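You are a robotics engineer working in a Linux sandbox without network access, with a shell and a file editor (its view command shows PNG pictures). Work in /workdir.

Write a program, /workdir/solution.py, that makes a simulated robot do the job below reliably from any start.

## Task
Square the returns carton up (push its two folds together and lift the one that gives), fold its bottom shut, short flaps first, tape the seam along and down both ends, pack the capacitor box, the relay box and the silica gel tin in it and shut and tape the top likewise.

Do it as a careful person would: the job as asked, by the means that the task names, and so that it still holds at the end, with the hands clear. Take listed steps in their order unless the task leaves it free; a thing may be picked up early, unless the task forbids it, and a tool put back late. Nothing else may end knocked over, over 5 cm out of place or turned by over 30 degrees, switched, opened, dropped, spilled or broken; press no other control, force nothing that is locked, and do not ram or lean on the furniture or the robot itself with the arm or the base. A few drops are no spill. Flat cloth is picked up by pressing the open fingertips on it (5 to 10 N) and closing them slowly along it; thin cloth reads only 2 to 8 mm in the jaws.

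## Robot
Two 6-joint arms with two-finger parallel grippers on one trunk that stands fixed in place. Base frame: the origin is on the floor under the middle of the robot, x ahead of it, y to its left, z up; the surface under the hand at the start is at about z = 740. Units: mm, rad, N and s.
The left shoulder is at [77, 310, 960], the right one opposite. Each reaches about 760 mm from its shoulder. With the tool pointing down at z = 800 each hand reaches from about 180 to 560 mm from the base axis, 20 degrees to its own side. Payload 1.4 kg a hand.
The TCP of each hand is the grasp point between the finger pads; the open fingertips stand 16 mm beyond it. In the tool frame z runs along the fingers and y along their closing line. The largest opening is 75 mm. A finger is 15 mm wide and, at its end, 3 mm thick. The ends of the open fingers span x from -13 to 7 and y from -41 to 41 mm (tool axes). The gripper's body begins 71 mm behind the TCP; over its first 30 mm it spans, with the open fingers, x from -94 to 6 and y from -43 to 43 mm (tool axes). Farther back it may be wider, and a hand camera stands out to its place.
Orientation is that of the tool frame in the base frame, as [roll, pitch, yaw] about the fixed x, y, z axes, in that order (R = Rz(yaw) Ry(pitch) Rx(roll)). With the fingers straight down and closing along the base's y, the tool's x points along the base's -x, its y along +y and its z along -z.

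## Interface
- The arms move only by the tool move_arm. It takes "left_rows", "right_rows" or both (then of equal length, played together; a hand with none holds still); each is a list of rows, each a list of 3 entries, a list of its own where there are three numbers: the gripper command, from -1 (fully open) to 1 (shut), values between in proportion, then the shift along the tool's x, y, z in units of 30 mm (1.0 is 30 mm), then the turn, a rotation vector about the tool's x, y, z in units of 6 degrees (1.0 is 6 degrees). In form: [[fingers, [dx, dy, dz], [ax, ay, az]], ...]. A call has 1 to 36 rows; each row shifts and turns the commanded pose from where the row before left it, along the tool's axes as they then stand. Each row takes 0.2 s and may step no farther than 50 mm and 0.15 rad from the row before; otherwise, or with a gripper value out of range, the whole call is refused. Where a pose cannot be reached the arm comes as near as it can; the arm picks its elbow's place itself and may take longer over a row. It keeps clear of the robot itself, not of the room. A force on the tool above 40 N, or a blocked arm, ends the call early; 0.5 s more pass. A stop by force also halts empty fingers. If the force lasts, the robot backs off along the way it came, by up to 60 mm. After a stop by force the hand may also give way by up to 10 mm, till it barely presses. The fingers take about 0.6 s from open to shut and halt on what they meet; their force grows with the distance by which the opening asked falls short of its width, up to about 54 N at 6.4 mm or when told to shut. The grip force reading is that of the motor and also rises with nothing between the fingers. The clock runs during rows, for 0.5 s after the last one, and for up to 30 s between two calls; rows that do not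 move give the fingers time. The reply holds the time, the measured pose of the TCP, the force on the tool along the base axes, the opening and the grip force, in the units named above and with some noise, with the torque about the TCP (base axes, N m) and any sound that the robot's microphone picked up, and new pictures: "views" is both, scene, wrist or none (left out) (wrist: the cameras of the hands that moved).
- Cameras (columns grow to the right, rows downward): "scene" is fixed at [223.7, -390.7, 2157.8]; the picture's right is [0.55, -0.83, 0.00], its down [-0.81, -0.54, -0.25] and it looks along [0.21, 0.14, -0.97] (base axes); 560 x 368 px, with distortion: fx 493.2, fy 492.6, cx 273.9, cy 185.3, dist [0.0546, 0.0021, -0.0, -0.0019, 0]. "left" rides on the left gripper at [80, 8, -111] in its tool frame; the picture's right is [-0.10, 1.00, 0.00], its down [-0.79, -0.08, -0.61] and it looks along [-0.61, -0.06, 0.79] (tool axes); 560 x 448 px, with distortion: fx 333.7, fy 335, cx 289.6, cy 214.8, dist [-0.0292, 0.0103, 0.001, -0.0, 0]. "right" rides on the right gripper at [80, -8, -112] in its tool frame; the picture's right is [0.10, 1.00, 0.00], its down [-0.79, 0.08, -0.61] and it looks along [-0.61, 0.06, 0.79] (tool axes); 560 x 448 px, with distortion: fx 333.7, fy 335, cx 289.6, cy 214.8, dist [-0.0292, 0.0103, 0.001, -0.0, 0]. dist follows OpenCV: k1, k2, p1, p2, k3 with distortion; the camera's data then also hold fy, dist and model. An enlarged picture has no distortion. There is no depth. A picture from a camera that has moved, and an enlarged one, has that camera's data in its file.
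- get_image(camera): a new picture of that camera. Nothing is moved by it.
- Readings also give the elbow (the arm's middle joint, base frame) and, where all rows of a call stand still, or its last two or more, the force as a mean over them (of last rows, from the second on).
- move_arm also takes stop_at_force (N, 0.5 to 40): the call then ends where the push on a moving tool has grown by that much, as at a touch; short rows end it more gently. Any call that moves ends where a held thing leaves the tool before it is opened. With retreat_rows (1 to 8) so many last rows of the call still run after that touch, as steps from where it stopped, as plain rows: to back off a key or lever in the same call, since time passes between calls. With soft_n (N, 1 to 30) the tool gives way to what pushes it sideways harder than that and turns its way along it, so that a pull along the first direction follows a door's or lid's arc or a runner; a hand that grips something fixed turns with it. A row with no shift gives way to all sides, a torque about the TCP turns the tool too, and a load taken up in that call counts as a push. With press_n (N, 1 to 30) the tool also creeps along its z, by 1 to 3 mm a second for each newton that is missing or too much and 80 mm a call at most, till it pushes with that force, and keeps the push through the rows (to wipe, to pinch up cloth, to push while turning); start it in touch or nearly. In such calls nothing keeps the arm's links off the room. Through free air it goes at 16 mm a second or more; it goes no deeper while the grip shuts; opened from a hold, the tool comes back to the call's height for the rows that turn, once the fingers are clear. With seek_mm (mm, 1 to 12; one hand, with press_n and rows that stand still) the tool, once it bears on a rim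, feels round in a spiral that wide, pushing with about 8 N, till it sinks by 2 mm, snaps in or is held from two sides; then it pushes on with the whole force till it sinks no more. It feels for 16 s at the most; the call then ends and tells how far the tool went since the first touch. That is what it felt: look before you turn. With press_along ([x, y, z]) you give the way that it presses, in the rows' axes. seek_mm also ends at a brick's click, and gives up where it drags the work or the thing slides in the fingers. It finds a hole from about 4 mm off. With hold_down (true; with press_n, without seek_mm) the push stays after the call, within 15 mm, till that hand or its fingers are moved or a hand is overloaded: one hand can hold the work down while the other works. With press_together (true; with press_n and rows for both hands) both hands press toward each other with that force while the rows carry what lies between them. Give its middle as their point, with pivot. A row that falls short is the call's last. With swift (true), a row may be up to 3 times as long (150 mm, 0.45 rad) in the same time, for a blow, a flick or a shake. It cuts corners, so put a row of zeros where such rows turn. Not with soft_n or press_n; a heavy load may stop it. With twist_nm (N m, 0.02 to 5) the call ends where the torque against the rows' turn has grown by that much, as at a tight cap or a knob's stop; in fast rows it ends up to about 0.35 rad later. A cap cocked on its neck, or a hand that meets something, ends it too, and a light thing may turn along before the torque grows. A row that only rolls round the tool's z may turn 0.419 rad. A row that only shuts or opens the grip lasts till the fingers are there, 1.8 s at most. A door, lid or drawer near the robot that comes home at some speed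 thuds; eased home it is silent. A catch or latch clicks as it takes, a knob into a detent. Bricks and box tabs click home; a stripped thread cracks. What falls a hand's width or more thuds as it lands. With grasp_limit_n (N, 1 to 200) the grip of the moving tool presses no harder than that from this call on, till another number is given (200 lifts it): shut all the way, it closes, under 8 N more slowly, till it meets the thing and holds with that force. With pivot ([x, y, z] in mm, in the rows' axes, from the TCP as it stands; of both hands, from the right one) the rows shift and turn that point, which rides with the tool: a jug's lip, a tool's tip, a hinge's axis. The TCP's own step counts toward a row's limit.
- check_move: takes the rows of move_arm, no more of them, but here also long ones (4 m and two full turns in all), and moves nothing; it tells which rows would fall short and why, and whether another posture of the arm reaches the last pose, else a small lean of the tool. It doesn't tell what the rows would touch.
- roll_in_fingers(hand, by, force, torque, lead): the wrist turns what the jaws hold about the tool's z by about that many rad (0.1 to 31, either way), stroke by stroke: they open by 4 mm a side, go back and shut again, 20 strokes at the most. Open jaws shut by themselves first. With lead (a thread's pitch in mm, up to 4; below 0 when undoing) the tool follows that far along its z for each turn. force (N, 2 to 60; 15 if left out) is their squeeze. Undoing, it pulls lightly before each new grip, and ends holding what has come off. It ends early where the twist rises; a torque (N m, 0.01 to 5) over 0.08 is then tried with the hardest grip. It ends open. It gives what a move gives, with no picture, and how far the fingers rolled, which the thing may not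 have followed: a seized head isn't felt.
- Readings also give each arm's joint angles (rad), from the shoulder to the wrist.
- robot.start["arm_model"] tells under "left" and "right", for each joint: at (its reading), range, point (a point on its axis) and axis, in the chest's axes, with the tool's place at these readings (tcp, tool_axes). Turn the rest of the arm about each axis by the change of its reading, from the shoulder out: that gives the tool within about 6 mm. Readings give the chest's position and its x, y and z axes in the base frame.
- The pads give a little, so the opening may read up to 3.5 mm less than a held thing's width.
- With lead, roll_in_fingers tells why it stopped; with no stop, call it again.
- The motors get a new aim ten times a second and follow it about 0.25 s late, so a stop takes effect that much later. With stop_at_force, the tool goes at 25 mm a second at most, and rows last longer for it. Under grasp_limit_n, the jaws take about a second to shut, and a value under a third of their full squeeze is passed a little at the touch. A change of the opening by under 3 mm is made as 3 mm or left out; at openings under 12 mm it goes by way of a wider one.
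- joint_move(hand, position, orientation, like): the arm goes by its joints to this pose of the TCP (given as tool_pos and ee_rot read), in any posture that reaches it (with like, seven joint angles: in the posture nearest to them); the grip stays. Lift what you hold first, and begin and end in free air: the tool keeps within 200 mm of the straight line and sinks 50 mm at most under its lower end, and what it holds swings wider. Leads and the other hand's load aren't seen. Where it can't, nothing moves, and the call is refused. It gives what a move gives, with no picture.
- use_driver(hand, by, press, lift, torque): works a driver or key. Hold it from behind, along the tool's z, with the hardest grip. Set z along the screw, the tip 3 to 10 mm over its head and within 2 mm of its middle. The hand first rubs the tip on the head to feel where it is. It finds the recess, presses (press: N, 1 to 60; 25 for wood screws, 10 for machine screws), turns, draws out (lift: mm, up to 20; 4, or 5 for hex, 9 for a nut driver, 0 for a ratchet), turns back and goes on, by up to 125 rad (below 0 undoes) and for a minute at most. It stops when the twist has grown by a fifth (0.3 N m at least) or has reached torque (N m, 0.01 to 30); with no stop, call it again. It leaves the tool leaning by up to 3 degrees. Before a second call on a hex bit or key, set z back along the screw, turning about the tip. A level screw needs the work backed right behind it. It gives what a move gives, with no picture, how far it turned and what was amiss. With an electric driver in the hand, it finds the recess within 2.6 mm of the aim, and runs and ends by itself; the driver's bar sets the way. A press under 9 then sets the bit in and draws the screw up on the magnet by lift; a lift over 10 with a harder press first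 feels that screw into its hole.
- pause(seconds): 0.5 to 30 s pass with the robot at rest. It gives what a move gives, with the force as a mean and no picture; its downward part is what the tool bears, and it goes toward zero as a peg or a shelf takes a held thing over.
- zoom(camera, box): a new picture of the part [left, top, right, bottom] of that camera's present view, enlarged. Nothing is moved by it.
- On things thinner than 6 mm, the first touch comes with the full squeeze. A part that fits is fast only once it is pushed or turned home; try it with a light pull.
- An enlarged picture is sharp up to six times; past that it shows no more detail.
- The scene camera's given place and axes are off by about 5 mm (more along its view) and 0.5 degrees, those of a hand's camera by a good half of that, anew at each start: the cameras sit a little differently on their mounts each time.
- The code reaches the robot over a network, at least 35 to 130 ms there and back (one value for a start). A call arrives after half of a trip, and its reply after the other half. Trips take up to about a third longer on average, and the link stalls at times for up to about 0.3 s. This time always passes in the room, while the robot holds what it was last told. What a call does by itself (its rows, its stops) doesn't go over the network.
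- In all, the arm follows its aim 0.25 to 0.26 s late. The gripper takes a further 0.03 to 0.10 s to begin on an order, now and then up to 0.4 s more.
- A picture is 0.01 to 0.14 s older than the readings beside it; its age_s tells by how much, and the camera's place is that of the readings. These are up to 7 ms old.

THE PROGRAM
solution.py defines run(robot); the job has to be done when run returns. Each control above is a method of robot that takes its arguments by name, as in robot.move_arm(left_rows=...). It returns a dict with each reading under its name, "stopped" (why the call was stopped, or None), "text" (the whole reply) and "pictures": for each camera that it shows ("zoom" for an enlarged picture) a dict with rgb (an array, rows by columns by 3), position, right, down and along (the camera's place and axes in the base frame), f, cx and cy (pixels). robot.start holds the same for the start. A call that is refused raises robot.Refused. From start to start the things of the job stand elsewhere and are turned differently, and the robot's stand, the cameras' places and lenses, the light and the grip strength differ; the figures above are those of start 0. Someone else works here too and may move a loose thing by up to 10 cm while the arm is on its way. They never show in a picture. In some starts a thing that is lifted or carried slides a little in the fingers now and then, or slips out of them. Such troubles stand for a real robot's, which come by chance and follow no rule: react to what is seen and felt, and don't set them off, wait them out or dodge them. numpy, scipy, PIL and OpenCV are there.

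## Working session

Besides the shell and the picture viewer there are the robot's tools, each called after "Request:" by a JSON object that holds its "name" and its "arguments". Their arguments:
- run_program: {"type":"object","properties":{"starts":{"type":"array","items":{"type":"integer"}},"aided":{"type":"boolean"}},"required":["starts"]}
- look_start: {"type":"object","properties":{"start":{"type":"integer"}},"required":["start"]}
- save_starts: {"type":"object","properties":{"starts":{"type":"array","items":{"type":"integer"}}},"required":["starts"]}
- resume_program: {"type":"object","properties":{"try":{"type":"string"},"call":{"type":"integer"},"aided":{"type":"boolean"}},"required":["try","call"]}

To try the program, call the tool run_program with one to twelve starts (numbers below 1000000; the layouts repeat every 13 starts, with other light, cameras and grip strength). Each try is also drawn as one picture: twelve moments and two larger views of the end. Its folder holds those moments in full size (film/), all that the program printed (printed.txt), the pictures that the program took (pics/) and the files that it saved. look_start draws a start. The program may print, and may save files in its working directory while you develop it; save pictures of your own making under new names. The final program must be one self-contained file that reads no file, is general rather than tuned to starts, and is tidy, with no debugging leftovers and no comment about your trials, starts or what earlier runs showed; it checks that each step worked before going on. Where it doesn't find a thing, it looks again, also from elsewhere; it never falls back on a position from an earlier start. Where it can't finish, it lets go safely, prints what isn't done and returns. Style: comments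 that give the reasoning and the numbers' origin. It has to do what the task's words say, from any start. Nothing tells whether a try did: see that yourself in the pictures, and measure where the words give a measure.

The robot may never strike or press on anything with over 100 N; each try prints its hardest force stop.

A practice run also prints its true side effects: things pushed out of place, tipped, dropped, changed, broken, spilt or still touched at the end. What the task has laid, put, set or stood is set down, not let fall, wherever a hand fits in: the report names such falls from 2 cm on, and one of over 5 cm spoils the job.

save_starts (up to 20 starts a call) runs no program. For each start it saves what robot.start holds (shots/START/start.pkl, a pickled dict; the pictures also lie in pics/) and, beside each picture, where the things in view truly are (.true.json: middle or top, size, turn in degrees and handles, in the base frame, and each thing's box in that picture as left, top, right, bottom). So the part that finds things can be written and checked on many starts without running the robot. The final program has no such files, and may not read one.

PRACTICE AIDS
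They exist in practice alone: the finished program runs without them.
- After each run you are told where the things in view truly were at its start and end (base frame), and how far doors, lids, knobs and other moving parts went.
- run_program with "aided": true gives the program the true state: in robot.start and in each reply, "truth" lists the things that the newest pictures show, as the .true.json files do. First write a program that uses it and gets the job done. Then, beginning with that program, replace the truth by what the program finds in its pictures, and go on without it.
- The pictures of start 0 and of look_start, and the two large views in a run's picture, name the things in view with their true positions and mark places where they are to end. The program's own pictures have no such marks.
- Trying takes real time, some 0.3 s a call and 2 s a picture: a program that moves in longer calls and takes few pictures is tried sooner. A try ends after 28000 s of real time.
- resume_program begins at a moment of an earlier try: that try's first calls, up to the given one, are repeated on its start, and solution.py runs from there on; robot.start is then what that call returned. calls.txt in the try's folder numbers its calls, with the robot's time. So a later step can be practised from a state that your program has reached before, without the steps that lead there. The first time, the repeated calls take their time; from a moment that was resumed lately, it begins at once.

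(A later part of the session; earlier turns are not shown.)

```bash
cd /workdir; cat src/a_geometry.py src/b_motion.py
```

```text
import contextlib
import functools
import itertools
import re

import cv2
import numpy as np
from scipy.optimize import least_squares, minimize
from scipy.spatial.transform import Rotation

# ----------------------------------------------------------------------------- geometry
# Lengths are in mm, forces in N. Joint angles are in rad, all other angles in degrees.
X, Y, Z = np.eye(3)
DEG = np.pi / 180
HANDS = ("left", "right")
SIDE = {"left": 1, "right": -1}
OTHER = {"left": "right", "right": "left"}
TABLE_Z = 740.0


def vec(*a):
    return np.array(a, float)


def unit(v):
    return v / np.linalg.norm(v)


def turn(axis, rad):
    """Rotation matrices about a unit axis, for one angle or an array of them."""
    k = np.array([[0, -axis[2], axis[1]], [axis[2], 0, -axis[0]], [-axis[1], axis[0], 0]])
    a = np.asarray(rad, float)[..., None, None]
    return np.eye(3) + np.sin(a) * k + (1 - np.cos(a)) * (k @ k)


def rotvec(R):
    return Rotation.from_matrix(R).as_rotvec()


def wrap(degrees, period=360):
    return (degrees + period / 2) % period - period / 2


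def stack(poses):
    """Poses (position, orientation) as one array of positions and one of orientations."""
    return [np.array(part) for part in zip(*poses)]


def down(heading=0.0, lean=0.0, side=0.0, roll=0.0):
    """Tool orientation. From straight down, the fingertips lean ahead along the heading and
    then to its left (side); roll turns the hand about its fingers."""
    straight = np.diag([-1.0, 1.0, -1.0])
    return turn(Z, heading * DEG) @ turn(X, side * DEG) @ turn(Y, -lean * DEG) @ straight @ turn(Z, roll * DEG)


# ----------------------------------------------------------------------------- the arms
# Link lengths and joint ranges are those of robot.start["arm_model"], written as a base
# yaw, three pitch joints, a wrist yaw and a wrist roll.
UPPER, FORE, WRIST = 264.0, vec(245, 0, 60), 74.0
FLANGE_TO_TCP = vec(44, 0, 166.3)
TOOL_AHEAD = np.array([[0, 0, 1], [0, 1, 0], [-1, 0, 0]], float)
LOW = vec(-2.58, -1.536, 0.035, -1.536, -1.536, -2.059)
HIGH = vec(2.58, 2.059, 3.054, 1.536, 1.536, 2.059)
# Joint stiffness in N m/rad, from the lag of the tool behind its command under known pushes.
STIFFNESS = vec(280, 350, 350, 30, 11.5, 9)
FINGERTIP, CAMERA = vec(-3, 0, 16), vec(84, 0, -117)


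def shoulder(hand):
    return vec(60, 300 * SIDE[hand], 960)


def forward(hand, q):
    """Joint angles (..., 6) -> TCP, tool axes, a point on each joint's axis, those axes."""
    R1 = turn(Z, q[..., 0])
    p2 = shoulder(hand) + R1 @ vec(20, 0, 0)
    R2 = R1 @ turn(Y, q[..., 1])
    p3 = p2 + R2 @ (UPPER * Z)
    R3 = R2 @ turn(Y, q[..., 2] - np.pi / 2)
    p4 = p3 + R3 @ FORE
    R4 = R3 @ turn(Y, q[..., 3])
    p5 = p4 + R4 @ (WRIST * X)
    R5 = R4 @ turn(Z, q[..., 4])
    R = R5 @ turn(X, q[..., 5]) @ TOOL_AHEAD
    points = [shoulder(hand), p2, p3, p4, p5, p5]
    return p5 + R @ FLANGE_TO_TCP, R, points, [Z, R1 @ Y, R1 @ Y, R1 @ Y, R4 @ Z, R5 @ X]


def inverse(hand, p, R):
    """Poses -> joint angles (elbow up) and the margin: rad left to the nearest joint stop,
    or, in units of 200 mm, the spare reach or the wrist's distance from the arm's own base.
    Below 0 the pose is out of reach. The robot also keeps the hand's camera 70 mm off the upper arm,
    and the wrist off its trunk, which it meets when the arm swings inward by over 80 degrees."""
    w = p - R @ FLANGE_TO_TCP - shoulder(hand)
    base = np.arctan2(w[..., 1], w[..., 0])
    M = turn(Z, -base) @ R @ TOOL_AHEAD.T
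    pitch = np.arctan2(-M[..., 2, 0], M[..., 0, 0])
    yaw = np.arcsin(np.clip(M[..., 1, 0], -1, 1))
    roll = np.arctan2(-M[..., 1, 2], M[..., 1, 1])
    x = np.hypot(w[..., 0], w[..., 1]) - WRIST * np.cos(pitch) - 20
    z = w[..., 2] + WRIST * np.sin(pitch)
    reach, fore = np.hypot(x, z), np.linalg.norm(FORE)
    bend = np.arccos(np.clip((reach ** 2 - UPPER ** 2 - fore ** 2) / (2 * UPPER * fore), -1, 1))
    lift = np.arctan2(x, z) - np.arctan2(fore * np.sin(bend), UPPER + fore * np.cos(bend))
    elbow = bend + np.arctan2(FORE[2], FORE[0])
    q = np.stack([base, lift, elbow, wrap(pitch - lift - elbow + np.pi / 2, 2 * np.pi), yaw, roll], -1)
    camera = (turn(Z, -base) @ (p + R @ CAMERA - shoulder(hand))[..., None])[..., 0] - 20 * X
    upper = turn(Y, lift) @ Z
    gap = np.linalg.norm(camera - upper * np.maximum((camera * upper).sum(-1, keepdims=True), 0), axis=-1)
    return q, np.min([np.minimum(q - LOW, HIGH - q).min(-1), (UPPER + fore - 8 - reach) / 200, (x - 60) / 200,
                      (gap - 72) / 100, 1.43 + SIDE[hand] * base], 0)


def place(hand, R, point, where, force=None, weights=()):
    """The command that brings a point of the tool to a place. It lies so far beyond that the
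    soft joints push with `force` there and bear the weights ((tool point, N), ...)."""
    p = where - R @ point
    loads = [(p + R @ at, newtons * Z) for at, newtons in weights] + ([] if force is None else [(where, force)])
    if not loads:
        return p, R
    q = inverse(hand, p, R)[0]
    points, axes = forward(hand, q)[2:]
    torque = sum((np.cross(axes, (at - np.array(points)) / 1000) @ f for at, f in loads))
    return forward(hand, q + torque / STIFFNESS)[:2]


def tip(hand, R, where, force=None):
    return place(hand, R, FINGERTIP, where, force)


# ----------------------------------------------------------------------------- clearances
# The hand as balls (x, y, z, radius in the tool frame), from its given spans and from how
# its fingers and camera look in the pictures. The first four of a finger are its tip.
FINGER_BALLS = vec([-7, 1.5, 12, 4], [2, 1.5, 12, 4], [-14, 3, -6, 6], [0, 3, -6, 6], [-26, 5, -28, 8],
                   [-3, 7, -28, 9], [-50, 9, -50, 10], [-25, 10, -52, 13], [-5, 11, -52, 13], [-80, 10, -62, 12])
BODY_BALLS = vec(*[[x, y, -78, 14] for x in (-80, -44, -8) for y in (-32, 0, 32)],
                 *[[-44, 0, z, 31] for z in (-105, -135, -165)],
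                 [-80, 0, -100, 18], [15, 0, -120, 9], [45, 0, -120, 9])
FINGERTIP_BALLS = [0, 1, 2, 3, 10, 11, 12, 13]
# (from joint, to joint, share of the way, radius) along wrist, forearm and upper arm
LINK_BALLS = ([(4, 3, t, 37) for t in (0.5, 1)] + [(3, 2, t, 38) for t in (0.2, 0.4, 0.6, 0.8)]
              + [(3, 2, 1, 48)] + [(2, 1, t, 44) for t in (0.3, 0.6, 0.9)])


def hand_balls(hand, grip):
    finger = FINGER_BALLS + vec(0, 18.75 * (1 - grip), 0, 0)
    return np.vstack([finger, finger * vec(1, -1, 1, 1), BODY_BALLS, [*CAMERA + 8 * SIDE[hand] * Y, 22]])


def arm_balls(hand, q, tool_balls):
    """Centres (..., n, 3) and radii of the balls that stand for an arm with its hand."""
    p, R, joints, axes = forward(hand, q)
    tool = p[..., None, :] + tool_balls[:, :3] @ np.swapaxes(R, -1, -2)
    links = [joints[a] + (joints[b] - joints[a]) * t for a, b, t, _ in LINK_BALLS]
    motor = [joints[4] + axes[4] * out for out in (35, 62)]  # the wrist's yaw motor stands out by 90 mm
    radii = np.r_[tool_balls[:, 3], [r for *_, r in LINK_BALLS], 33, 33]
    return np.concatenate([tool, np.stack(links + motor, -2)], -2), radii


def box(centre, size, R=np.eye(3)):
    return np.array(centre, float), np.array(size, float) / 2, R


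def box_gaps(balls, boxes):
    """For each ball, its distance from the nearest box (below 0: how deep it is inside)."""
    centres, radii = balls
    gaps = np.full(centres.shape[:-1], 1e3)
    for centre, half, R in boxes:
        d = np.abs((centres - centre) @ R) - half
        gaps = np.minimum(gaps, np.linalg.norm(np.maximum(d, 0), axis=-1) + np.minimum(d.max(-1), 0))
    return gaps - radii


def ball_gap(a, b):
    d = np.linalg.norm(a[0][..., :, None, :] - b[0][..., None, :, :], axis=-1)
    return (d - a[1][:, None] - b[1]).min((-1, -2))


# The table; the robot's crossbar, as far out as check_move refuses the hand's camera; its mast;
# and the next table to the left, on which a heat sealer stands with its arm raised.
FIXED = [box((500, 0, TABLE_Z - 100), (3000, 3000, 200)), box((48, 0, 755), (236, 860, 210)),
         box((-35, 0, 1300), (70, 70, 900)), box((720, 990, TABLE_Z), (1000, 1000, 500))]


def arm_gaps(hand, balls, boxes):
    """Like box_gaps, with all that is fixed. The robot also stops a hand 72 mm from the other shoulder."""
    return np.minimum(box_gaps(balls, boxes + FIXED), np.linalg.norm(balls[0] - shoulder(OTHER[hand]), axis=-1) - balls[1] - 72)


# ----------------------------------------------------------------------------- motion
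NOTHING = np.zeros((0, 4))


class Trouble(Exception):
    """A step did not work out."""


class Arms:
    """Moves the two arms, and keeps track of the commanded poses that rows start from."""

    def __init__(self, robot):
        self.robot = robot
        self.reading = robot.start
        self.command = {h: self.pose(h) for h in HANDS}
        self.grip = {h: float(np.clip(1 - self.width(h) / 37.5, -1, 1)) for h in HANDS}
        self.load = dict.fromkeys(HANDS, NOTHING)  # balls of what a hand carries
        self.unsure = set()  # hands whose commanded pose is known only roughly
        self.sounds = []
        self.random = np.random.default_rng(0)

    def pose(self, hand):
        R = Rotation.from_euler("xyz", self.reading[hand + "_ee_rot"]).as_matrix()
        return vec(*self.reading[hand + "_tool_pos"]), R

    def point(self, hand, point=FINGERTIP):
        p, R = self.pose(hand)
        return p + R @ point

    def force(self, hand):
        return vec(*self.reading[hand + "_wrist_force"])

    def width(self, hand):
        return self.reading[hand + "_grip_width"]

    def joints(self, hand):
        return inverse(hand, *self.command[hand])[0]

    def balls(self, hand, q=None, grip=None):
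        tool = np.vstack([hand_balls(hand, self.grip[hand] if grip is None else grip), self.load[hand]])
        return arm_balls(hand, self.joints(hand) if q is None else q, tool)

    def play(self, paths, settle=1, **options):
        """Runs paths (hand: one pose a row) together. Returns whether they ran to their end."""
        count = max(len(path) for path in paths.values()) + settle
        paths = {h: list(path) + [path[-1]] * (count - len(path)) for h, path in paths.items()}
        for first in range(0, count, 36):
            rows = {}
            for hand, path in paths.items():
                rows[hand + "_rows"] = []
                for p, R in path[first:first + 36]:
                    p0, R0 = self.command[hand]
                    rows[hand + "_rows"].append([self.grip[hand], (R0.T @ (p - p0) / 30).tolist(),
                                                 (rotvec(R0.T @ R) / (6 * DEG)).tolist()])
                    self.command[hand] = p, R
            self.reading = self.robot.move_arm(**rows, **options)
            self.sounds += re.findall("rip|snap|thud", str(self.reading.get("heard")))
            if self.reading["stopped"] or "out of reach" in self.reading["text"]:
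                # The robot takes its command back to about where the tool has got to.
                self.command.update({hand: self.pose(hand) for hand in paths})
                self.unsure.update(paths)
                return False
        return True

    def move(self, *stations, step=20.0, swing=0.1, settle=1, **options):
        """Straight lines through stations ({hand: pose}); the hands reach each one together.
        step (mm) and swing (rad) are the most that a row of 0.2 s covers."""
        paths = {h: [self.command[h]] for h in stations[0]}
        for station in stations:
            legs = {h: (p - paths[h][-1][0], rotvec(paths[h][-1][1].T @ R)) for h, (p, R) in station.items()}
            n = int(max(max(np.linalg.norm(d) / step, np.linalg.norm(w) / swing) for d, w in legs.values())) + 1
            for hand, (d, w) in legs.items():
                p, R = paths[hand][-1]
                paths[hand] += [(p + d * i / n, R @ Rotation.from_rotvec(w * i / n).as_matrix())
                                for i in range(1, n + 1)]
        return self.play({h: path[1:] for h, path in paths.items()}, settle, **options)

    def wait(self, seconds):
        self.reading = self.robot.pause(seconds=seconds)

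    def shifted(self, hand, by):
        p, R = self.command[hand]
        return p + by, R

    def fingers(self, grips, rows=3, **options):
        self.grip.update(grips)
        self.play({h: [self.command[h]] for h in grips}, rows - 1, **options)

    def land(self, hand, drop=50, force=6):
        """Lowers a hand until it meets something, and gives its fingertips' height as it is read."""
        p, R = self.command[hand]
        self.move({hand: (p - drop * Z, R)}, step=2.5, stop_at_force=force)
        self.command[hand] = vec(p[0], p[1], self.command[hand][0][2]), R  # a touch leaves it on its line
        return self.point(hand)[2]

    def room(self, hand, p, R, boxes, grip=None, other=None, pinched=()):
        """How comfortable poses are, in mm: the least of the clearance (the fingertips, which
        are to touch things, aside) and the reach margin, with 0.01 rad counted as 1 mm.
        In a pinch, the fingers are clear of all but the boxes that are pinched."""
        q, spare = inverse(hand, p, R)
        room, within = 100 * spare, spare > 0
        if within.any():
            balls = self.balls(hand, q[within], grip)
            gaps = np.minimum(np.delete(arm_gaps(hand, balls, boxes), [] if pinched else FINGERTIP_BALLS, -1).min(-1),
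                              box_gaps(balls, pinched)[:, 2 * len(FINGER_BALLS):].min(-1))
            room[within] = np.minimum(room[within], gaps if other is None else np.minimum(gaps, ball_gap(balls, other) - 10))
        return room

    def least_room(self, hand, poses, boxes, grip=None, other=None):
        return self.room(hand, *stack(poses), boxes, grip, other).min()

    def easiest(self, hand, options, poses, boxes, grip=None, enough=10.0):
        """The first of the options whose poses leave enough room, or else the one that leaves most."""
        return max(options, key=lambda option: min(enough, self.least_room(hand, poses(option), boxes, grip)))

    def route(self, hand, goal, other, boxes, margin):
        """Joint angles of a way to `goal` that keeps clear of the boxes and the other arm's balls,
        and its clearances. It is direct if it can be, else found by a two-tree random search and
        shortened. Like a rubber band, it is then pushed off whatever it passes closely."""
        start = self.joints(hand)

        def gaps(q):
            balls, spare = self.balls(hand, q), inverse(hand, *forward(hand, q)[:2])[1]
            return np.concatenate([arm_gaps(hand, balls, boxes), np.stack([ball_gap(balls, other) - 10, 1000 * spare], -1)], -1)

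        def clearance(q):
            return gaps(q).min(-1)

        def spread(way, apart):
            marks = np.r_[0, np.cumsum(np.abs(np.diff(way, axis=0)).max(1))]
            return np.array([np.interp(np.linspace(0, marks[-1], 3 + int(marks[-1] / apart)), marks, q) for q in np.transpose(way)]).T

        ends = [(forward(hand, q)[0], clearance(q) - 2) for q in (start, goal)]

        def free(*way):
            q = spread(way, 0.035)
            p = forward(hand, q)[0]
            # Near its ends the way may be as tight as those ends are.
            need = np.min([c + 0.2 * np.linalg.norm(p - e, axis=1) for e, c in ends], 0)
            return bool((clearance(q) >= np.minimum(need, margin)).all())

        trees = [[(start, None)], [(goal, None)]]
        way = [start, goal] if free(start, goal) else None
        for trial in range(1500):
            if way:
                break
            tree, far = trees[trial % 2], trees[1 - trial % 2]
            middle = start + (goal - start) * self.random.random()
            aim = np.clip(middle + self.random.normal(size=6) * vec(0.3, 0.4, 0.5, 0.6, 0.5, 0.5) * (1 + trial / 500),
                          LOW + 0.1, HIGH - vec(0.1, 0.1, 0.5, 0.1, 0.2, 0.1))
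            aim[2], aim[4] = max(aim[2], 0.45), max(aim[4], -1.33)
            near = min(tree, key=lambda node: np.abs(node[0] - aim).sum())
            aim = near[0] + (aim - near[0]) * min(1.0, self.random.uniform(0.1, 0.7) / np.abs(aim - near[0]).max())
            if not free(near[0], aim):
                continue
            tree.append((aim, near))
            meet = min(far, key=lambda node: np.abs(node[0] - aim).sum())
            if free(aim, meet[0]):
                halves = []
                for node in (tree[-1], meet):
                    halves.append([])
                    while node:
                        halves[-1].append(node[0])
                        node = node[1]
                way = (halves[0][::-1] + halves[1])[::-1 if trial % 2 else 1]
        if not way:
            raise Trouble("no clear way for the %s arm" % hand)
        for _ in range(30 if len(way) > 2 else 0):
            i, j = sorted(self.random.choice(len(way) - 1, 2, replace=False))
            a = way[i] + (way[i + 1] - way[i]) * self.random.random()
            b = way[j] + (way[j + 1] - way[j]) * self.random.random()
            if free(a, b):
                way = way[:i + 1] + [a, b] + way[j + 1:]
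        band = spread(way, 0.07)
        for _ in range(20 if clearance(band).min() < 40 else 0):
            crowding = np.exp(-gaps(band[1:-1, None] + 0.01 * np.eye(7, 6)).clip(min=0) / 9).sum(-1)
            slope = crowding[:, :6] - crowding[:, 6:]
            band[1:-1] += 0.3 * np.diff(band, 2, axis=0) - 0.02 * slope / (np.linalg.norm(slope, axis=1, keepdims=True) + 0.04)
            way = band.copy() if free(*band) else way
        way = spread(way, 0.004)
        return way, clearance(way)

    def reset(self, hand):
        """Rows are steps, so an error in the commanded pose would last. A move by joints sets it anew."""
        p, R = self.command[hand]
        self.unsure.remove(hand)
        with contextlib.suppress(self.robot.Refused):
            self.reading = self.robot.joint_move(hand=hand, position=p.tolist(), like=list(self.reading[hand + "_joint angles"]),
                                                 orientation=Rotation.from_matrix(R).as_euler("xyz").tolist())

    def travel(self, goals, boxes, grips=None, margin=22.0, step=42.0):
        """Takes hands through free air to their goal poses, one after the other, or together
        where their ways allow it. The grips change before the hands set off."""
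        ways, ends = {}, {}
        for hand, goal in goals.items():
            ends[hand], spare = inverse(hand, *goal)
            if spare < 0:
                raise Trouble("a pose is out of the %s arm's reach" % hand)
        for hand in self.unsure & set(goals):
            self.reset(hand)
        wait = 2 * any(self.grip[hand] != grip for hand, grip in (grips or {}).items())
        self.grip.update(grips or {})
        # A hand whose goal is still taken up by the other arm goes second.
        for hand in sorted(goals, key=lambda h: -ball_gap(self.balls(h, ends[h]), self.balls(OTHER[h]))):
            other = OTHER[hand]
            fine, clear = self.route(hand, ends[hand], self.balls(other, ends[other] if ways else None), boxes, margin)
            ps, Rs = forward(hand, fine)[:2]
            length = np.maximum(np.linalg.norm(np.diff(ps, axis=0), axis=1) / step,
                                np.linalg.norm(rotvec(np.swapaxes(Rs[:-1], 1, 2) @ Rs[1:]), axis=1) / 0.125)
            # The arm follows late and so cuts corners, the less the slower it goes.
            length = np.r_[0, np.cumsum(length / np.clip(clear[1:] / 50, 0.4, 1))]
            marks = np.linspace(0, length[-1], 2 + int(length[-1]))[1:]
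            ways[hand] = np.vstack([fine[[0] * wait], fine[np.searchsorted(length, marks[:-1])], ends[hand]])
        count = max(len(q) for q in ways.values())
        both = [self.balls(h, q[np.minimum(np.arange(count), len(q) - 1)]) for h, q in ways.items()]
        together = len(both) == 2 and ball_gap(*both).min() > 40
        for group in [list(ways)] if together else [[h] for h in ways]:
            if not self.play({h: list(zip(*forward(h, ways[h])[:2])) for h in group}):
                raise Trouble("an arm was stopped on its way")
```

```bash
cd /workdir; cat src/c_things.py src/e_eyes.py; cat dev/har.py
```

```text
# ----------------------------------------------------------------------------- the things
NEAR, RIGHT, FAR, LEFT = range(4)  # the carton's sides, as seen from the robot at a yaw of 0
OPEN, SHUT = (0, 0, 0, 0), (90, 90, 90, 90)
CIRCLE = turn(Z, np.arange(32) * np.pi / 16) @ X


def frame_of(y, z):
    return np.c_[np.cross(y, z), y, z]


def corners(centre, half, R):
    return centre + (np.array(list(itertools.product((-1, 1), repeat=3))) * half) @ R.T


class Carton:
    """The carton, resting on the table with the middle of its walls over (x, y). Its creases
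    are 240 and 170 mm apart, its walls 100 mm high, its flaps 85 mm long, its board 4 mm thick.
    At a yaw of 0 its long walls run from left to right (u). pitch: 0 lying with the end to be
    worked on toward the robot, 90 with that end up. skew: the angle between its walls, 2 when
    flat. flaps, under: how far the flaps of that end and of the other one are folded in."""

    def __init__(self, x, y, yaw, pitch=90.0, skew=90.0, flaps=OPEN, under=OPEN):
        skew = min(max(skew, 2), 178)
        self.state = dict(x=x, y=y, yaw=yaw, pitch=pitch, skew=skew, flaps=flaps, under=under)
        self.__dict__.update(self.state)
        self.u = turn(Z, yaw * DEG) @ -Y
        self.v = np.cross(Z, self.u)
        self.frame = np.c_[self.u, self.v, Z]
        self.axes = turn(self.u, -pitch * DEG) @ np.c_[self.u, Z, -self.v]
        long, short = 120 * self.u, 85 * self.axes @ vec(np.cos(skew * DEG), np.sin(skew * DEG), 0)
        self.creases = np.array([-long - short, long - short, long + short, short - long])
        self.middle = vec(x, y, 0)
        self.middle[2] = TABLE_Z - self.outline()[..., 2].min()

    def but(self, **changes):
        return Carton(**{**self.state, **changes})

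    def moved(self, **by):
        return self.but(**{name: self.state[name] + change for name, change in by.items()})

    def off(self, other):
        """How far it is from another pose, with a degree of yaw counted as 4 mm."""
        return np.linalg.norm([self.x - other.x, self.y - other.y, 4 * wrap(self.yaw - other.yaw)])

    def way_to(self, goal, count):
        by = {name: goal.state[name] - self.state[name] for name in ("x", "y", "yaw", "skew")}
        return [self.moved(**{name: t * change for name, change in by.items()}) for t in np.linspace(0, 1, count)]

    def at(self, u, v, height):
        return vec(self.x, self.y, TABLE_Z + height) + u * self.u + v * self.v

    def flap(self, side, angle=None, end=1):
        """The middle of a flap's hinge, half of that hinge as a vector, the direction from the
        hinge to the flap's free edge, and the normal in which the flap moves as it folds in."""
        a, b = self.creases[side], self.creases[(side + 1) % 4]
        angle = ((self.flaps if end > 0 else self.under)[side] if angle is None else angle) * DEG
        up, inward = end * self.axes[:, 2], np.cross(self.axes[:, 2], unit(b - a))
        # The short flaps hinge one thickness lower, so as to lie under the long ones.
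        hinge = self.middle + (a + b) / 2 + (47 if side % 2 else 51) * up - 2 * inward
        return (hinge, (b - a) / 2, np.cos(angle) * up + np.sin(angle) * inward,
                np.cos(angle) * inward - np.sin(angle) * up)

    def flap_box(self, side, end=1):
        hinge, half, out, normal = self.flap(side, end=end)
        return box(hinge + 42.5 * out, (2 * np.linalg.norm(half), 4, 85), frame_of(normal, out))

    def boxes(self, without=None):
        """Walls and flaps as boxes; `without` leaves out that side's flap of the working end."""
        boxes = [self.flap_box(side, end) for side in range(4) for end in (1, -1) if (side, end) != (without, 1)]
        for side in range(4):
            hinge, half, up, inward = self.flap(side, 0)
            boxes.append(box(hinge - up * ((hinge - self.middle) @ up), (2 * np.linalg.norm(half) + 8, 4, 100), frame_of(inward, up)))
        return boxes

    def outline(self):
        return np.array([corners(*b) for b in self.boxes()])

    def well(self):
        """All that is not inside the open carton, up to the height of its flaps."""
        height = self.top() + 83
        return [box(self.at(218 * u, 183 * v, height / 2), (600 - 400 * abs(u), 600 - 400 * abs(v), height), self.frame)
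                for u, v in ((1, 0), (-1, 0), (0, 1), (0, -1))]

    def rim(self):
        """Points all over its walls and flaps, some 30 mm apart."""
        flaps = [self.flap(side, end=end) for side in range(4) for end in (1, -1)]
        along = np.linspace(-1, 1, 8)[:, None]
        return np.vstack([hinge + along * half + reach * out for hinge, half, out, _ in flaps for reach in (-25, 0, 30, 60, 85)])

    def top(self):
        """The height of the long flaps' outer faces above the table, once they are shut."""
        return self.middle[2] - TABLE_Z + 53

    def pinch(self, side, along, slant, flip, askew=0.0, back=0.0):
        """The pose of jaws that hold a flap 64 mm from its hinge and `along` from its middle.
        The fingers point at the hinge, turned by `slant` within the flap's plane and by `askew`
        out of it. `back` draws them off the flap: over its free edge, or over its side if they lie along it."""
        hinge, half, out, _ = self.flap(side)
        aim, normal = self.flap(side, self.flaps[side] + askew)[2:]
        sideways = unit(half) * np.sin(slant * DEG)
        z = sideways - aim * np.cos(slant * DEG)
        away = out - 0.6 * sideways if abs(slant) < 70 else -z
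        return hinge + 64 * out + along * unit(half) + back * away, frame_of(flip * normal, z)

    def bent(self, side, angle):
        return self.but(flaps=tuple(angle if i == side else a for i, a in enumerate(self.flaps)))


class Good:
    """One of the things to be packed, by the middle of its top face and its yaw."""
    SIZES = {"capacitor box": vec(110, 54, 42), "relay box": vec(100, 48, 36), "silica gel tin": vec(52, 52, 47)}

    def __init__(self, name, top, yaw):
        self.name, self.top, self.yaw, self.size = name, top, yaw, self.SIZES[name]
        self.round = self.size[0] == self.size[1]

    def moved(self, x=0.0, y=0.0, yaw=0.0):
        return Good(self.name, self.top + vec(x, y, 0), self.yaw + yaw)

    def boxes(self):
        return [box(self.top - Z * self.size[2] / 2, self.size, turn(Z, self.yaw * DEG))]

    def pose(self, hold, up=0.0):
        """The hand's pose for a hold (heading, lean, side), with the fingertips 24 mm below the top."""
        heading, lean, side = hold
        return self.top + (up - 8) * Z, down(self.yaw + heading, lean, side)

    def balls(self, hold):
        """The good in the tool's frame, once it is held."""
        middles = np.outer((-1, 0, 1), X) * (self.size[0] - self.size[1]) / 2 + (8 - self.size[2] / 2) * Z
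        return np.c_[middles @ down(0, hold[1]), [30] * 3]

    def rim(self):
        """Points round the top face, from its middle, and their outward normals, side by side."""
        if self.round:
            return 25.6 * CIRCLE, CIRCLE
        axes, along = turn(Z, self.yaw * DEG), np.linspace(-0.85, 0.85, 8)[:, None]
        sides = [(X, Y), (Y, -X), (-X, -Y), (-Y, X)]
        points = np.vstack([(normal + along * way) * self.size / 2 for normal, way in sides])
        return points @ axes.T, np.repeat([normal for normal, _ in sides], 8, 0) @ axes.T


class Gun:
    """The tape gun. In its own frame x runs from the handle to the head and z is up as it lies
    on its side; the sizes were measured in the pictures."""
    HUB, HANDLE, ROLLER = vec(33, 11, 27), vec(-90, -17, 0), vec(139, -49, 0)
    BALLS = vec([-138, -17, 0, 20], [-100, -17, 0, 20], [105, -30, 0, 28], [139, -49, 0, 26],
                *[[33 + 30 * x, 11 + 30 * y, 0, 29] for x, y, _ in CIRCLE[::4]])

    def __init__(self, x, y, yaw, up=0.0):
        self.x, self.y, self.yaw = x, y, yaw
        self.centre, self.axes = vec(x, y, TABLE_Z + 29 + up), turn(Z, yaw * DEG)

    def moved(self, x=0.0, y=0.0, yaw=0.0, up=0.0):
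        return Gun(self.x + x, self.y + y, self.yaw + yaw, up)

    def way_to(self, goal):
        return [self.moved(t * (goal.x - self.x), t * (goal.y - self.y), t * wrap(goal.yaw - self.yaw)) for t in np.linspace(0, 1, 7)]

    def boxes(self):
        parts = ((33, 11, 0), (108, 108, 58)), ((120, -35, 0), (65, 55, 58)), (self.HANDLE, (130, 21, 29))
        return [box(self.centre + self.axes @ middle, size, self.axes) for middle, size in parts]

    def outline(self):
        """Its red parts: the hub of the roll and the handle."""
        return [self.centre + (self.HUB + 36 * CIRCLE) @ self.axes.T, corners(*self.boxes()[2])]

    def pose(self, grasp, up=0.0):
        return self.centre + self.axes @ grasp.at + up * Z, self.axes @ grasp.axes


class Grasp:
    """The hand on the gun's handle, in the gun's frame. The fingers are tilted toward the head,
    and to the side; facing is 1 with the hand's camera toward the head, and -1 the other way round."""

    def __init__(self, tilt, facing, side=0.0):
        self.at = vec(-62, -17, -2)
        self.axes = turn(X, -side * DEG) @ frame_of(-facing * Y, turn(Y, -tilt * DEG) @ -Z)

    def in_tool(self, points):
        return (points - self.at) @ self.axes

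    def balls(self):
        return np.c_[self.in_tool(Gun.BALLS[:, :3]), Gun.BALLS[:, 3]]


class Eyes:
    """Takes pictures and finds the things in them."""

    def __init__(self, arms):
        self.arms = arms
        self.scene = View(arms.robot.start["pictures"]["scene"])
        self.cast = vec(0, 0, 0)
        self.shift = vec(0, 0, 0)  # from where the scene camera sees things to where the hands find them

    def view(self, points=None):
        """The scene camera's picture: all of it, or enlarged round some points."""
        robot = self.arms.robot
        if points is None:
            picture = robot.get_image(camera="scene")["pictures"]["scene"]
        else:
            p = self.scene.pixels(points.reshape(-1, 3) - self.shift)
            low = np.clip(p.min(0), 0, self.scene.size - 50)
            high = np.clip(p.max(0), low + 50, self.scene.size)
            picture = robot.zoom(camera="scene", box=[int(n) for n in (*low, *high)])["pictures"]["zoom"]
        view = View(picture, self.cast)
        view.position += self.shift
        return self.without_arms(view, 8)

    def without_arms(self, view, margin):
        for hand in HANDS:
            centres, radii = self.arms.balls(hand, inverse(hand, *self.arms.pose(hand))[0])
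            view.hidden |= view.drawn([], (centres, radii + margin)) > 0
        return view

    def around(self, centre, radius):
        return self.view(corners(centre, vec(radius, radius, 10), np.eye(3)))

    def about(self, carton, margin, others=()):
        """The carton with a margin round it. Left out are its contents, other things such as
        the gun's roll, and what is too dark to show a colour."""
        view = self.view(carton.outline() + corners(0, vec(margin, margin, 0), np.eye(3))[:, None, None])
        view.hidden |= view.drawn([corners(*b) for b in others]) > view.drawn(carton.outline())
        view.hidden |= (view.tones()[..., 2] < -1.6) & ~board_mask(view)
        if carton.under == SHUT:
            view.hidden |= view.drawn([corners(carton.middle - 15 * Z, vec(105, 70, 18), carton.frame)]) > 0
        return view

    def from_hand(self, hand):
        view = View(self.arms.robot.get_image(camera=hand)["pictures"][hand])
        view.hidden[320:] = True  # the gripper's rail
        return self.without_arms(view, 3)

    def peer(self, hand, target, normal, boxes, distance=150):
        """A hand's picture of a place on a surface, taken as squarely as the arm allows.
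        The place comes to lie in the clear part of the picture, just beyond the fingertips."""
        arms, aim = self.arms, vec(-0.3 * distance, 0, distance)
        R = np.array([down(heading, lean, side) for heading in range(-120, 121, 15)
                      for lean in (-15, 0, 15, 30, 45) for side in (0, -20, 20)])
        p = target - R @ aim
        facing = -(R @ unit(aim - vec(80, 0, -111))) @ normal
        room = arms.room(hand, p, R, boxes, -1, arms.balls(OTHER[hand]))
        effort = np.abs(inverse(hand, p, R)[0] - arms.joints(hand)).max(-1)
        best = np.argmax(np.minimum(3 * room, 60) + 40 * facing - 3 * effort)
        arms.travel({hand: (p[best], R[best])}, boxes, {hand: -1})
        return self.from_hand(hand)

    def sight(self, balls, points):
        """For each point, by how much the scene camera's line of sight to it clears the balls."""
        rays = points - self.scene.position
        rays /= np.linalg.norm(rays, axis=-1, keepdims=True)
        centres = balls[0] - self.scene.position
        aside = np.sqrt(np.maximum((centres ** 2).sum(-1)[..., None] - (centres @ rays.T) ** 2, 0))
        return (aside - balls[1][:, None]).min(-2)

    def make_way(self, points, boxes, hands=HANDS):
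        """Parks those hands that hide any of the points, as near by as will do."""
        arms, goals, points = self.arms, {}, points.reshape(-1, 3)
        for hand in hands:
            if (self.sight(arms.balls(hand), points) < 25).any():
                parks = [(shoulder(hand) + turn(Z, bearing * DEG) @ vec(out, 0, up), down(bearing, lean))
                         for bearing in SIDE[hand] * vec(-15, 0, 20, 40, 60, 75)
                         for out, up, lean in ((260, 40, 0), (330, 90, 25))]
                p, R = stack(parks)
                q = inverse(hand, p, R)[0]
                hides = (self.sight(arms.balls(hand, q), points) < 25).mean(-1)
                cramped = arms.room(hand, p, R, boxes) < 10
                goal = parks[np.argmin(1000 * cramped + 30 * hides + np.abs(q - arms.joints(hand)).max(-1))]
                if np.linalg.norm(goal[0] - arms.command[hand][0]) > 1:
                    goals[hand] = goal
        if goals:
            arms.travel(goals, boxes)

    def line_up(self, place, boxes):
        """The scene camera's given place is off, which shifts things on the table by up to 2 cm.
        Each hand shows it the fingertips over a clear place, and the difference is kept."""
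        arms, errors = self.arms, []
        for hand in HANDS:
            ray = place + 60 * SIDE[hand] * Y - self.scene.position
            spot = self.scene.position + ray * (1 + 45 / ray[2])
            R = np.array([down(heading, lean, side) for heading in range(-90, 91, 30)
                          for lean in (-20, 0, 25, 45) for side in (-52, -38, 38, 52)])
            p = spot - R @ FINGERTIP
            centres, radii = arms.balls(hand, inverse(hand, p, R)[0], 1)
            body = slice(2 * len(FINGER_BALLS), None)
            seen = self.sight((centres[:, body], radii[body]), spot[None])[:, 0]
            best = np.argmax(np.minimum(4 * arms.room(hand, p, R, boxes, 1), seen))
            self.make_way(place + grid(np.arange(-120, 121, 40), np.arange(-160, 161, 40), 0), boxes, [OTHER[hand]])
            arms.travel({hand: (p[best], R[best])}, boxes, {hand: 1})
            errors += fingertip_error(self.around(spot, 100), *arms.pose(hand))
        errors = [error for error in errors if np.linalg.norm(error) < 33]
        if errors:
            self.shift = self.shift + np.mean(errors, 0)
        return errors

    def carton(self, guesses, others, **steps):
        """The carton that fits best, from guesses at its state, with its misfit and the picture.
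        Where it is not near the first guess, it is looked for all over the table."""
        steps = dict(x=6, y=6, yaw=3, **steps)
        view = self.about(guesses[0], 70, others)
        best = *fit_outline(view, board_mask(view), guesses[0], steps), view
        if best[1] > 0.18:
            view = self.view()
            x, y, _ = card_patch(view, guesses[0].middle[2] - TABLE_Z).mean(0)
            fits = [fit_outline(view, board_mask(view), guess.but(x=x, y=y).moved(yaw=yaw), steps)
                    for guess in guesses for yaw in (0, -40, 40)]
            guess = min(fits, key=lambda fit: fit[1])[0]
            view = self.about(guess, 50, others)
            best = min(best, (*fit_outline(view, board_mask(view), guess, steps), view), key=lambda fit: fit[1])
        return best

    def flat(self):
        guess = guess_flat(self.view())
        view = self.about(guess, 30)
        flat, misfit = fit_outline(view, board_mask(view), guess, dict(x=5, y=5, yaw=2))
        return slot_side(view, flat), misfit

    def off_seam(self, carton, roller):
        """How far to the side of the seam the gun's roller is, by the band of tape that runs
        round it. The carton is found in the same picture, so the camera's own error drops out."""
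        view = self.view(np.vstack([*carton.outline(), corners(roller, vec(60, 60, 0), np.eye(3))]))
        carton = fit_outline(view, board_mask(view), carton, dict(x=4, y=4, yaw=2))[0]
        middle = roller - carton.v * ((roller - carton.middle) @ carton.v)
        places = middle + grid(np.arange(-9.0, 4), np.arange(-65.0, 66), 0) @ carton.frame.T
        band = np.convolve(view.sample(colours(view)[1], places).mean(0) - 0.3, np.ones(48), "same")
        DEBUG(view, roller, middle + (band.argmax() - 65.5) * carton.v)
        return band.argmax() - 65.5 if band.max() > 15 else (roller - middle) @ carton.v

    def tail(self, hand, carton, boxes):
        """How long a stretch of tape there is on the end wall next to this hand."""
        end = -SIDE[hand] * carton.u
        middle = carton.at(0, 0, carton.top()) + 124 * end
        view = self.peer(hand, middle - 40 * Z, end, boxes)
        taped = tape_along(view, middle + grid(np.arange(-15.0, 120), np.arange(-60.0, 60), 0) @ [-Z, carton.v, end])
        DEBUG(view, middle)
        return max((len(list(rows)) for tape, rows in itertools.groupby(taped) if tape), default=0)

    def good(self, view, name, others):
        """A good on the table. The best match in the whole picture is checked in an enlarged one;
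        if it fails there, the next best is tried. None if none holds."""
        hidden, size = view.hidden.copy(), Good.SIZES[name]
        view.hidden |= view.drawn([corners(*b) for b in others]) > 0
        guess, found = Good(name, vec(490, 70, TABLE_Z + 6 + size[2]), 0), (None, 0.3)
        for _ in range(3):
            rough = match_rim(view, guess, 330, 2.5, 88)[0]
            found = max(found, match_rim(self.around(rough.top, 85), rough, 20, 1.2), key=lambda match: match[1])
            if found[1] > 0.6:
                break
            view.hidden |= view.drawn([corners(*rough.boxes()[0])]) > 0
        view.hidden = hidden
        return found[0]
# development harness for the real program: logging, pictures, truth comparison, checkpoints
from dbg import *
import dbg,time,traceback
from lay import layout
class Counter:
    def __init__(s,robot,n=0):s.robot,s.n,s.start=robot,n,robot.start;s.Refused=getattr(robot,'Refused',RuntimeError)
    def __getattr__(s,k):
        f=getattr(s.robot,k)
        def g(**a):s.n+=1;return f(**a)
        return g
WATCH=set();J=[None];NP=[0];VERB=[1]
def pic(view,name,things=(),marks=()):
    im=view.rgb[:,:,::-1].copy()
    if view.hidden.any():
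        m=view.hidden.astype(np.uint8);im[cv2.dilate(m,np.ones((3,3)))>m]=(255,255,0)
    for th in things:
        m=view.drawn(th.outline() if hasattr(th,'outline') else [th.top+th.rim()[0]]);im[cv2.dilate(m,np.ones((3,3)))>m]=(255,0,0)
    for p in marks:cv2.circle(im,np.int32(view.pixels(p)).tolist(),3,(0,0,255),-1)
    NP[0]+=1;f=f'v{NP[0]:03d}_{name}';cv2.imwrite(f+'.jpg',im);pickle.dump(view,open(f+'.pkl','wb'));return f
def desc(c):
    if isinstance(c,Carton):return f'C({c.x:.0f},{c.y:.0f},y{c.yaw:.0f},p{c.pitch:.0f},s{c.skew:.0f})'
    if isinstance(c,Gun):return f'G({c.x:.0f},{c.y:.0f},y{c.yaw:.0f})'
    if isinstance(c,Good):return f'{c.name[:3]}({np.round(c.top).astype(int)},y{c.yaw:.0f})'
    return str(c)
def tstate(tag=''):
    a=J[0].arms
    if MOCK:return
    t=truth(a);o=[]
    for n,x in sorted(t.items()):
        if 'now' in x:
            if abs(x['now'])>=4 and n!='back wall' and not(n=='right wall' and 'left wall' in t):o.append(''.join(w[0] for w in n.replace('back','k').split()).upper()+f"={x['now']:.0f}")
        elif n=='carton':
            o.append(f"{np.array(x['centre']).astype(int)} y{x['yaw']+90:.0f} t{x['tilt']}")
            th=t['left wall']['now'] if 'left wall' in t else t['right wall']['now'] if 'right wall' in t else 180-t['back wall']['now'] if 'back wall' in t else 90
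            u=turn(Z,x['yaw']*DEG)@X;v=np.cross(Z,u);c=vec(*x['centre'])
            if x['tilt']<20:o.append(f"mid={np.round(c+85*np.cos(th*DEG)*u)[:2]}")
            else:
                e=85*np.cos(th*DEG)*u+87*np.sin(th*DEG)*v;e2=85*np.cos(th*DEG)*u-87*np.sin(th*DEG)*v;m=J[0].carton.middle
                o.append(f"mid={np.round(min(c+e,c+e2,key=lambda p:np.linalg.norm((p-m)[:2])))[:2]}")
        elif n in Good.SIZES and (J[0].carton.under==SHUT or tag=='end'):o.append(f"{n[:3]}{np.array(x['centre']).astype(int)}y{x['yaw']:.0f}t{x['tilt']}")
        elif 'tape' in n and 'gun' not in n:o.append(str(x))
        elif 'gun' in n and isinstance(J[0].held.get('right',[0])[0],Gun):o.append(f"gun{np.round((vec(*x['centre'])-J[0].carton.at(0,0,J[0].carton.top()))@J[0].carton.frame)} y{x['yaw']:.0f} t{x['tilt']}")
    if t:print('   T',tag,*o)
    return t
_fit=fit_outline;LAST=[None]
def fit2(view,mask,guess,steps):
    r=_fit(view,mask,guess,steps)
    if LAST[0] is not view:print('   fit',pic(view,'fit',[r[0]]),desc(r[0]),f'{r[1]:.3f}')
    LAST[0]=view;return r
dbg.fit_outline=fit2
_rim=match_rim
def rim2(view,guess,reach,*a,**k):
    r=_rim(view,guess,reach,*a,**k)
    if reach<200:print('   rim',pic(view,'rim',[r[0]]),desc(r[0]),f'{r[1]:.2f}')
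    return r
dbg.match_rim=rim2
def traced(cls,name,after=None):
    f=getattr(cls,name)
    def g(s,*a,**k):
        r=f(s,*a,**k)
        if after:after(s,r,a)
        return r
    setattr(cls,name,g)
if MOCK:
    Eyes.carton=lambda s,g,o,**k:(g[0].but(skew=float(os.environ.get('SK',70))) if g[0].skew==70 else g[0],0.,None);dbg.flap_angle=lambda v,c,s:c.flaps[s];dbg.pitch_of=lambda v,c:c.pitch;dbg.seam_taped=lambda *a:np.ones(3);dbg.tape_along=lambda *a:[1];_r2=rim2;dbg.match_rim=lambda v,g,reach,*a:(g,1.) if reach==45 else _r2(v,g,reach,*a);traced(Bench,'survey',lambda s,r,a:setattr(Table,'update',lambda *a:None));Bench.still_there=lambda s:True;Eyes.off_seam=lambda *a:0;Job.mind_gun=lambda s:0;Job.mind_flaps=lambda *s:0;Bench.find_gun=lambda s:setattr(s,'gun',s.gun or Gun(496,-468,-12));_f2=fit2;dbg.fit_outline=lambda v,m,g,st:(g,0.) if isinstance(g,Gun) else _f2(v,m,g,st)
traced(Bench,'look',lambda s,r,a:(print(f'  look t={s.arms.reading["clock"]:.0f}',desc(s.carton)),tstate()))
traced(Bench,'plan_shove',lambda s,r,a:print('  shove',desc(a[0]),'->',desc(r[1][-1]),[(g[0].round(),g[2][:,2].round(1)) for g in r[0].values()]))
traced(Eyes,'line_up',lambda s,r,a:print('  lineup',r))
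dbg.DEBUG=lambda v,*m:pic(v,'tip',marks=m)
dbg.PINCH=PINCH=[30]
def SNAP(j,cam='scene',things=(),marks=(),r=260):
    if MOCK:return
    v=j.eyes.around(j.carton.at(0,0,180),r) if cam=='scene' else j.eyes.from_hand(cam)
    v.hidden[:]=False;print('   snap',pic(v,cam,things,marks));return v
dbg.SNAP=SNAP
def _mv(s,r,a):
    if sys._getframe(2).f_code.co_name=="go":return tstate() if "go" in WATCH else None
    if VERB[0]:one(s,f'  {sys._getframe(2).f_code.co_name}:{sys._getframe(2).f_lineno}'+('' if r in(True,None) else ' STOP'),list(a[0]) if isinstance(a[0],dict) else HANDS)
    if VERB[0]>1 or sys._getframe(2).f_code.co_name in WATCH:tstate()
traced(Arms,'land',lambda s,r,a:print('   land',a[0],round(r)))
for n in('move','fingers'):traced(Arms,n,_mv)
def find_ck(st):
    best=None
    for f in glob.glob('/workdir/runs/*/ck_*.idx'):
        v=np.loadtxt(f);d=abs(v[0]-st['clock'])*.3+np.abs(v[1:]-np.r_[st['left_tool_pos'],st['right_tool_pos']]).max()
        if best is None or d<best[0]:best=d,f
    print('ck',best);return best[1][:-3]+'pkl'
def go(robot,verb=1,first=None,last=None,extra=()):
    """runs the job's steps with checkpoints; resumes at the checkpoint named in dev/resume.txt"""
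    quiet();VERB[0]=verb;r=Counter(robot);k0=0
    if robot.start['clock']>1 or MOCK and os.environ.get('CK'):
        f=os.environ.get('CK') or find_ck(robot.start)
        job,r.n,k0,NP[0]=pickle.load(open(f,'rb'));job.arms.robot=r;print('resumed',f,robot.start['clock'],job.arms.reading['clock'])
        for k,v in dict(held={},trial=0,gun_home=None).items():job.__dict__.setdefault(k,v)
        job.arms.__dict__.setdefault('unsure',set());job.table.__dict__.setdefault('near',MAP[job.table.edge,0,0])
        if MOCK:robot.r=dict(job.arms.reading);Table.update=lambda *a:None
    else:job=Job(r)
    J[0]=job;t0=time.time()
    for i,(name,f) in enumerate(job.steps()):
        if i<(k0 if first is None else first):continue
        if i:
            job.arms.robot=None;rd=job.arms.reading;job.arms.reading={k:v for k,v in rd.items() if k not in('pictures','truth')}
            pickle.dump((job,r.n,i,NP[0]),open(f'ck_{i}.pkl','wb'));job.arms.robot=r
            np.savetxt(f'ck_{i}.idx',np.r_[rd['clock'],rd['left_tool_pos'],rd['right_tool_pos']])
        if last is not None and i>last:break
        print(f'== {i} {name} call={r.n} t={job.arms.reading["clock"]:.0f} real={time.time()-t0:.0f} cpu={time.process_time():.0f}')
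        try:ok=job.attempt(name,f)
        except Exception as e:
            print('FAILED',name,repr(e));traceback.print_exc(file=sys.stdout,limit=-3);ok=False
        if not ok:print('GAVE UP',name);tstate();job.attempt('stand back',job.stand_back);break
    else:job.stand_back();print('DONE')
    print('END t=%.0f'%job.arms.reading['clock']);tstate('end')
```

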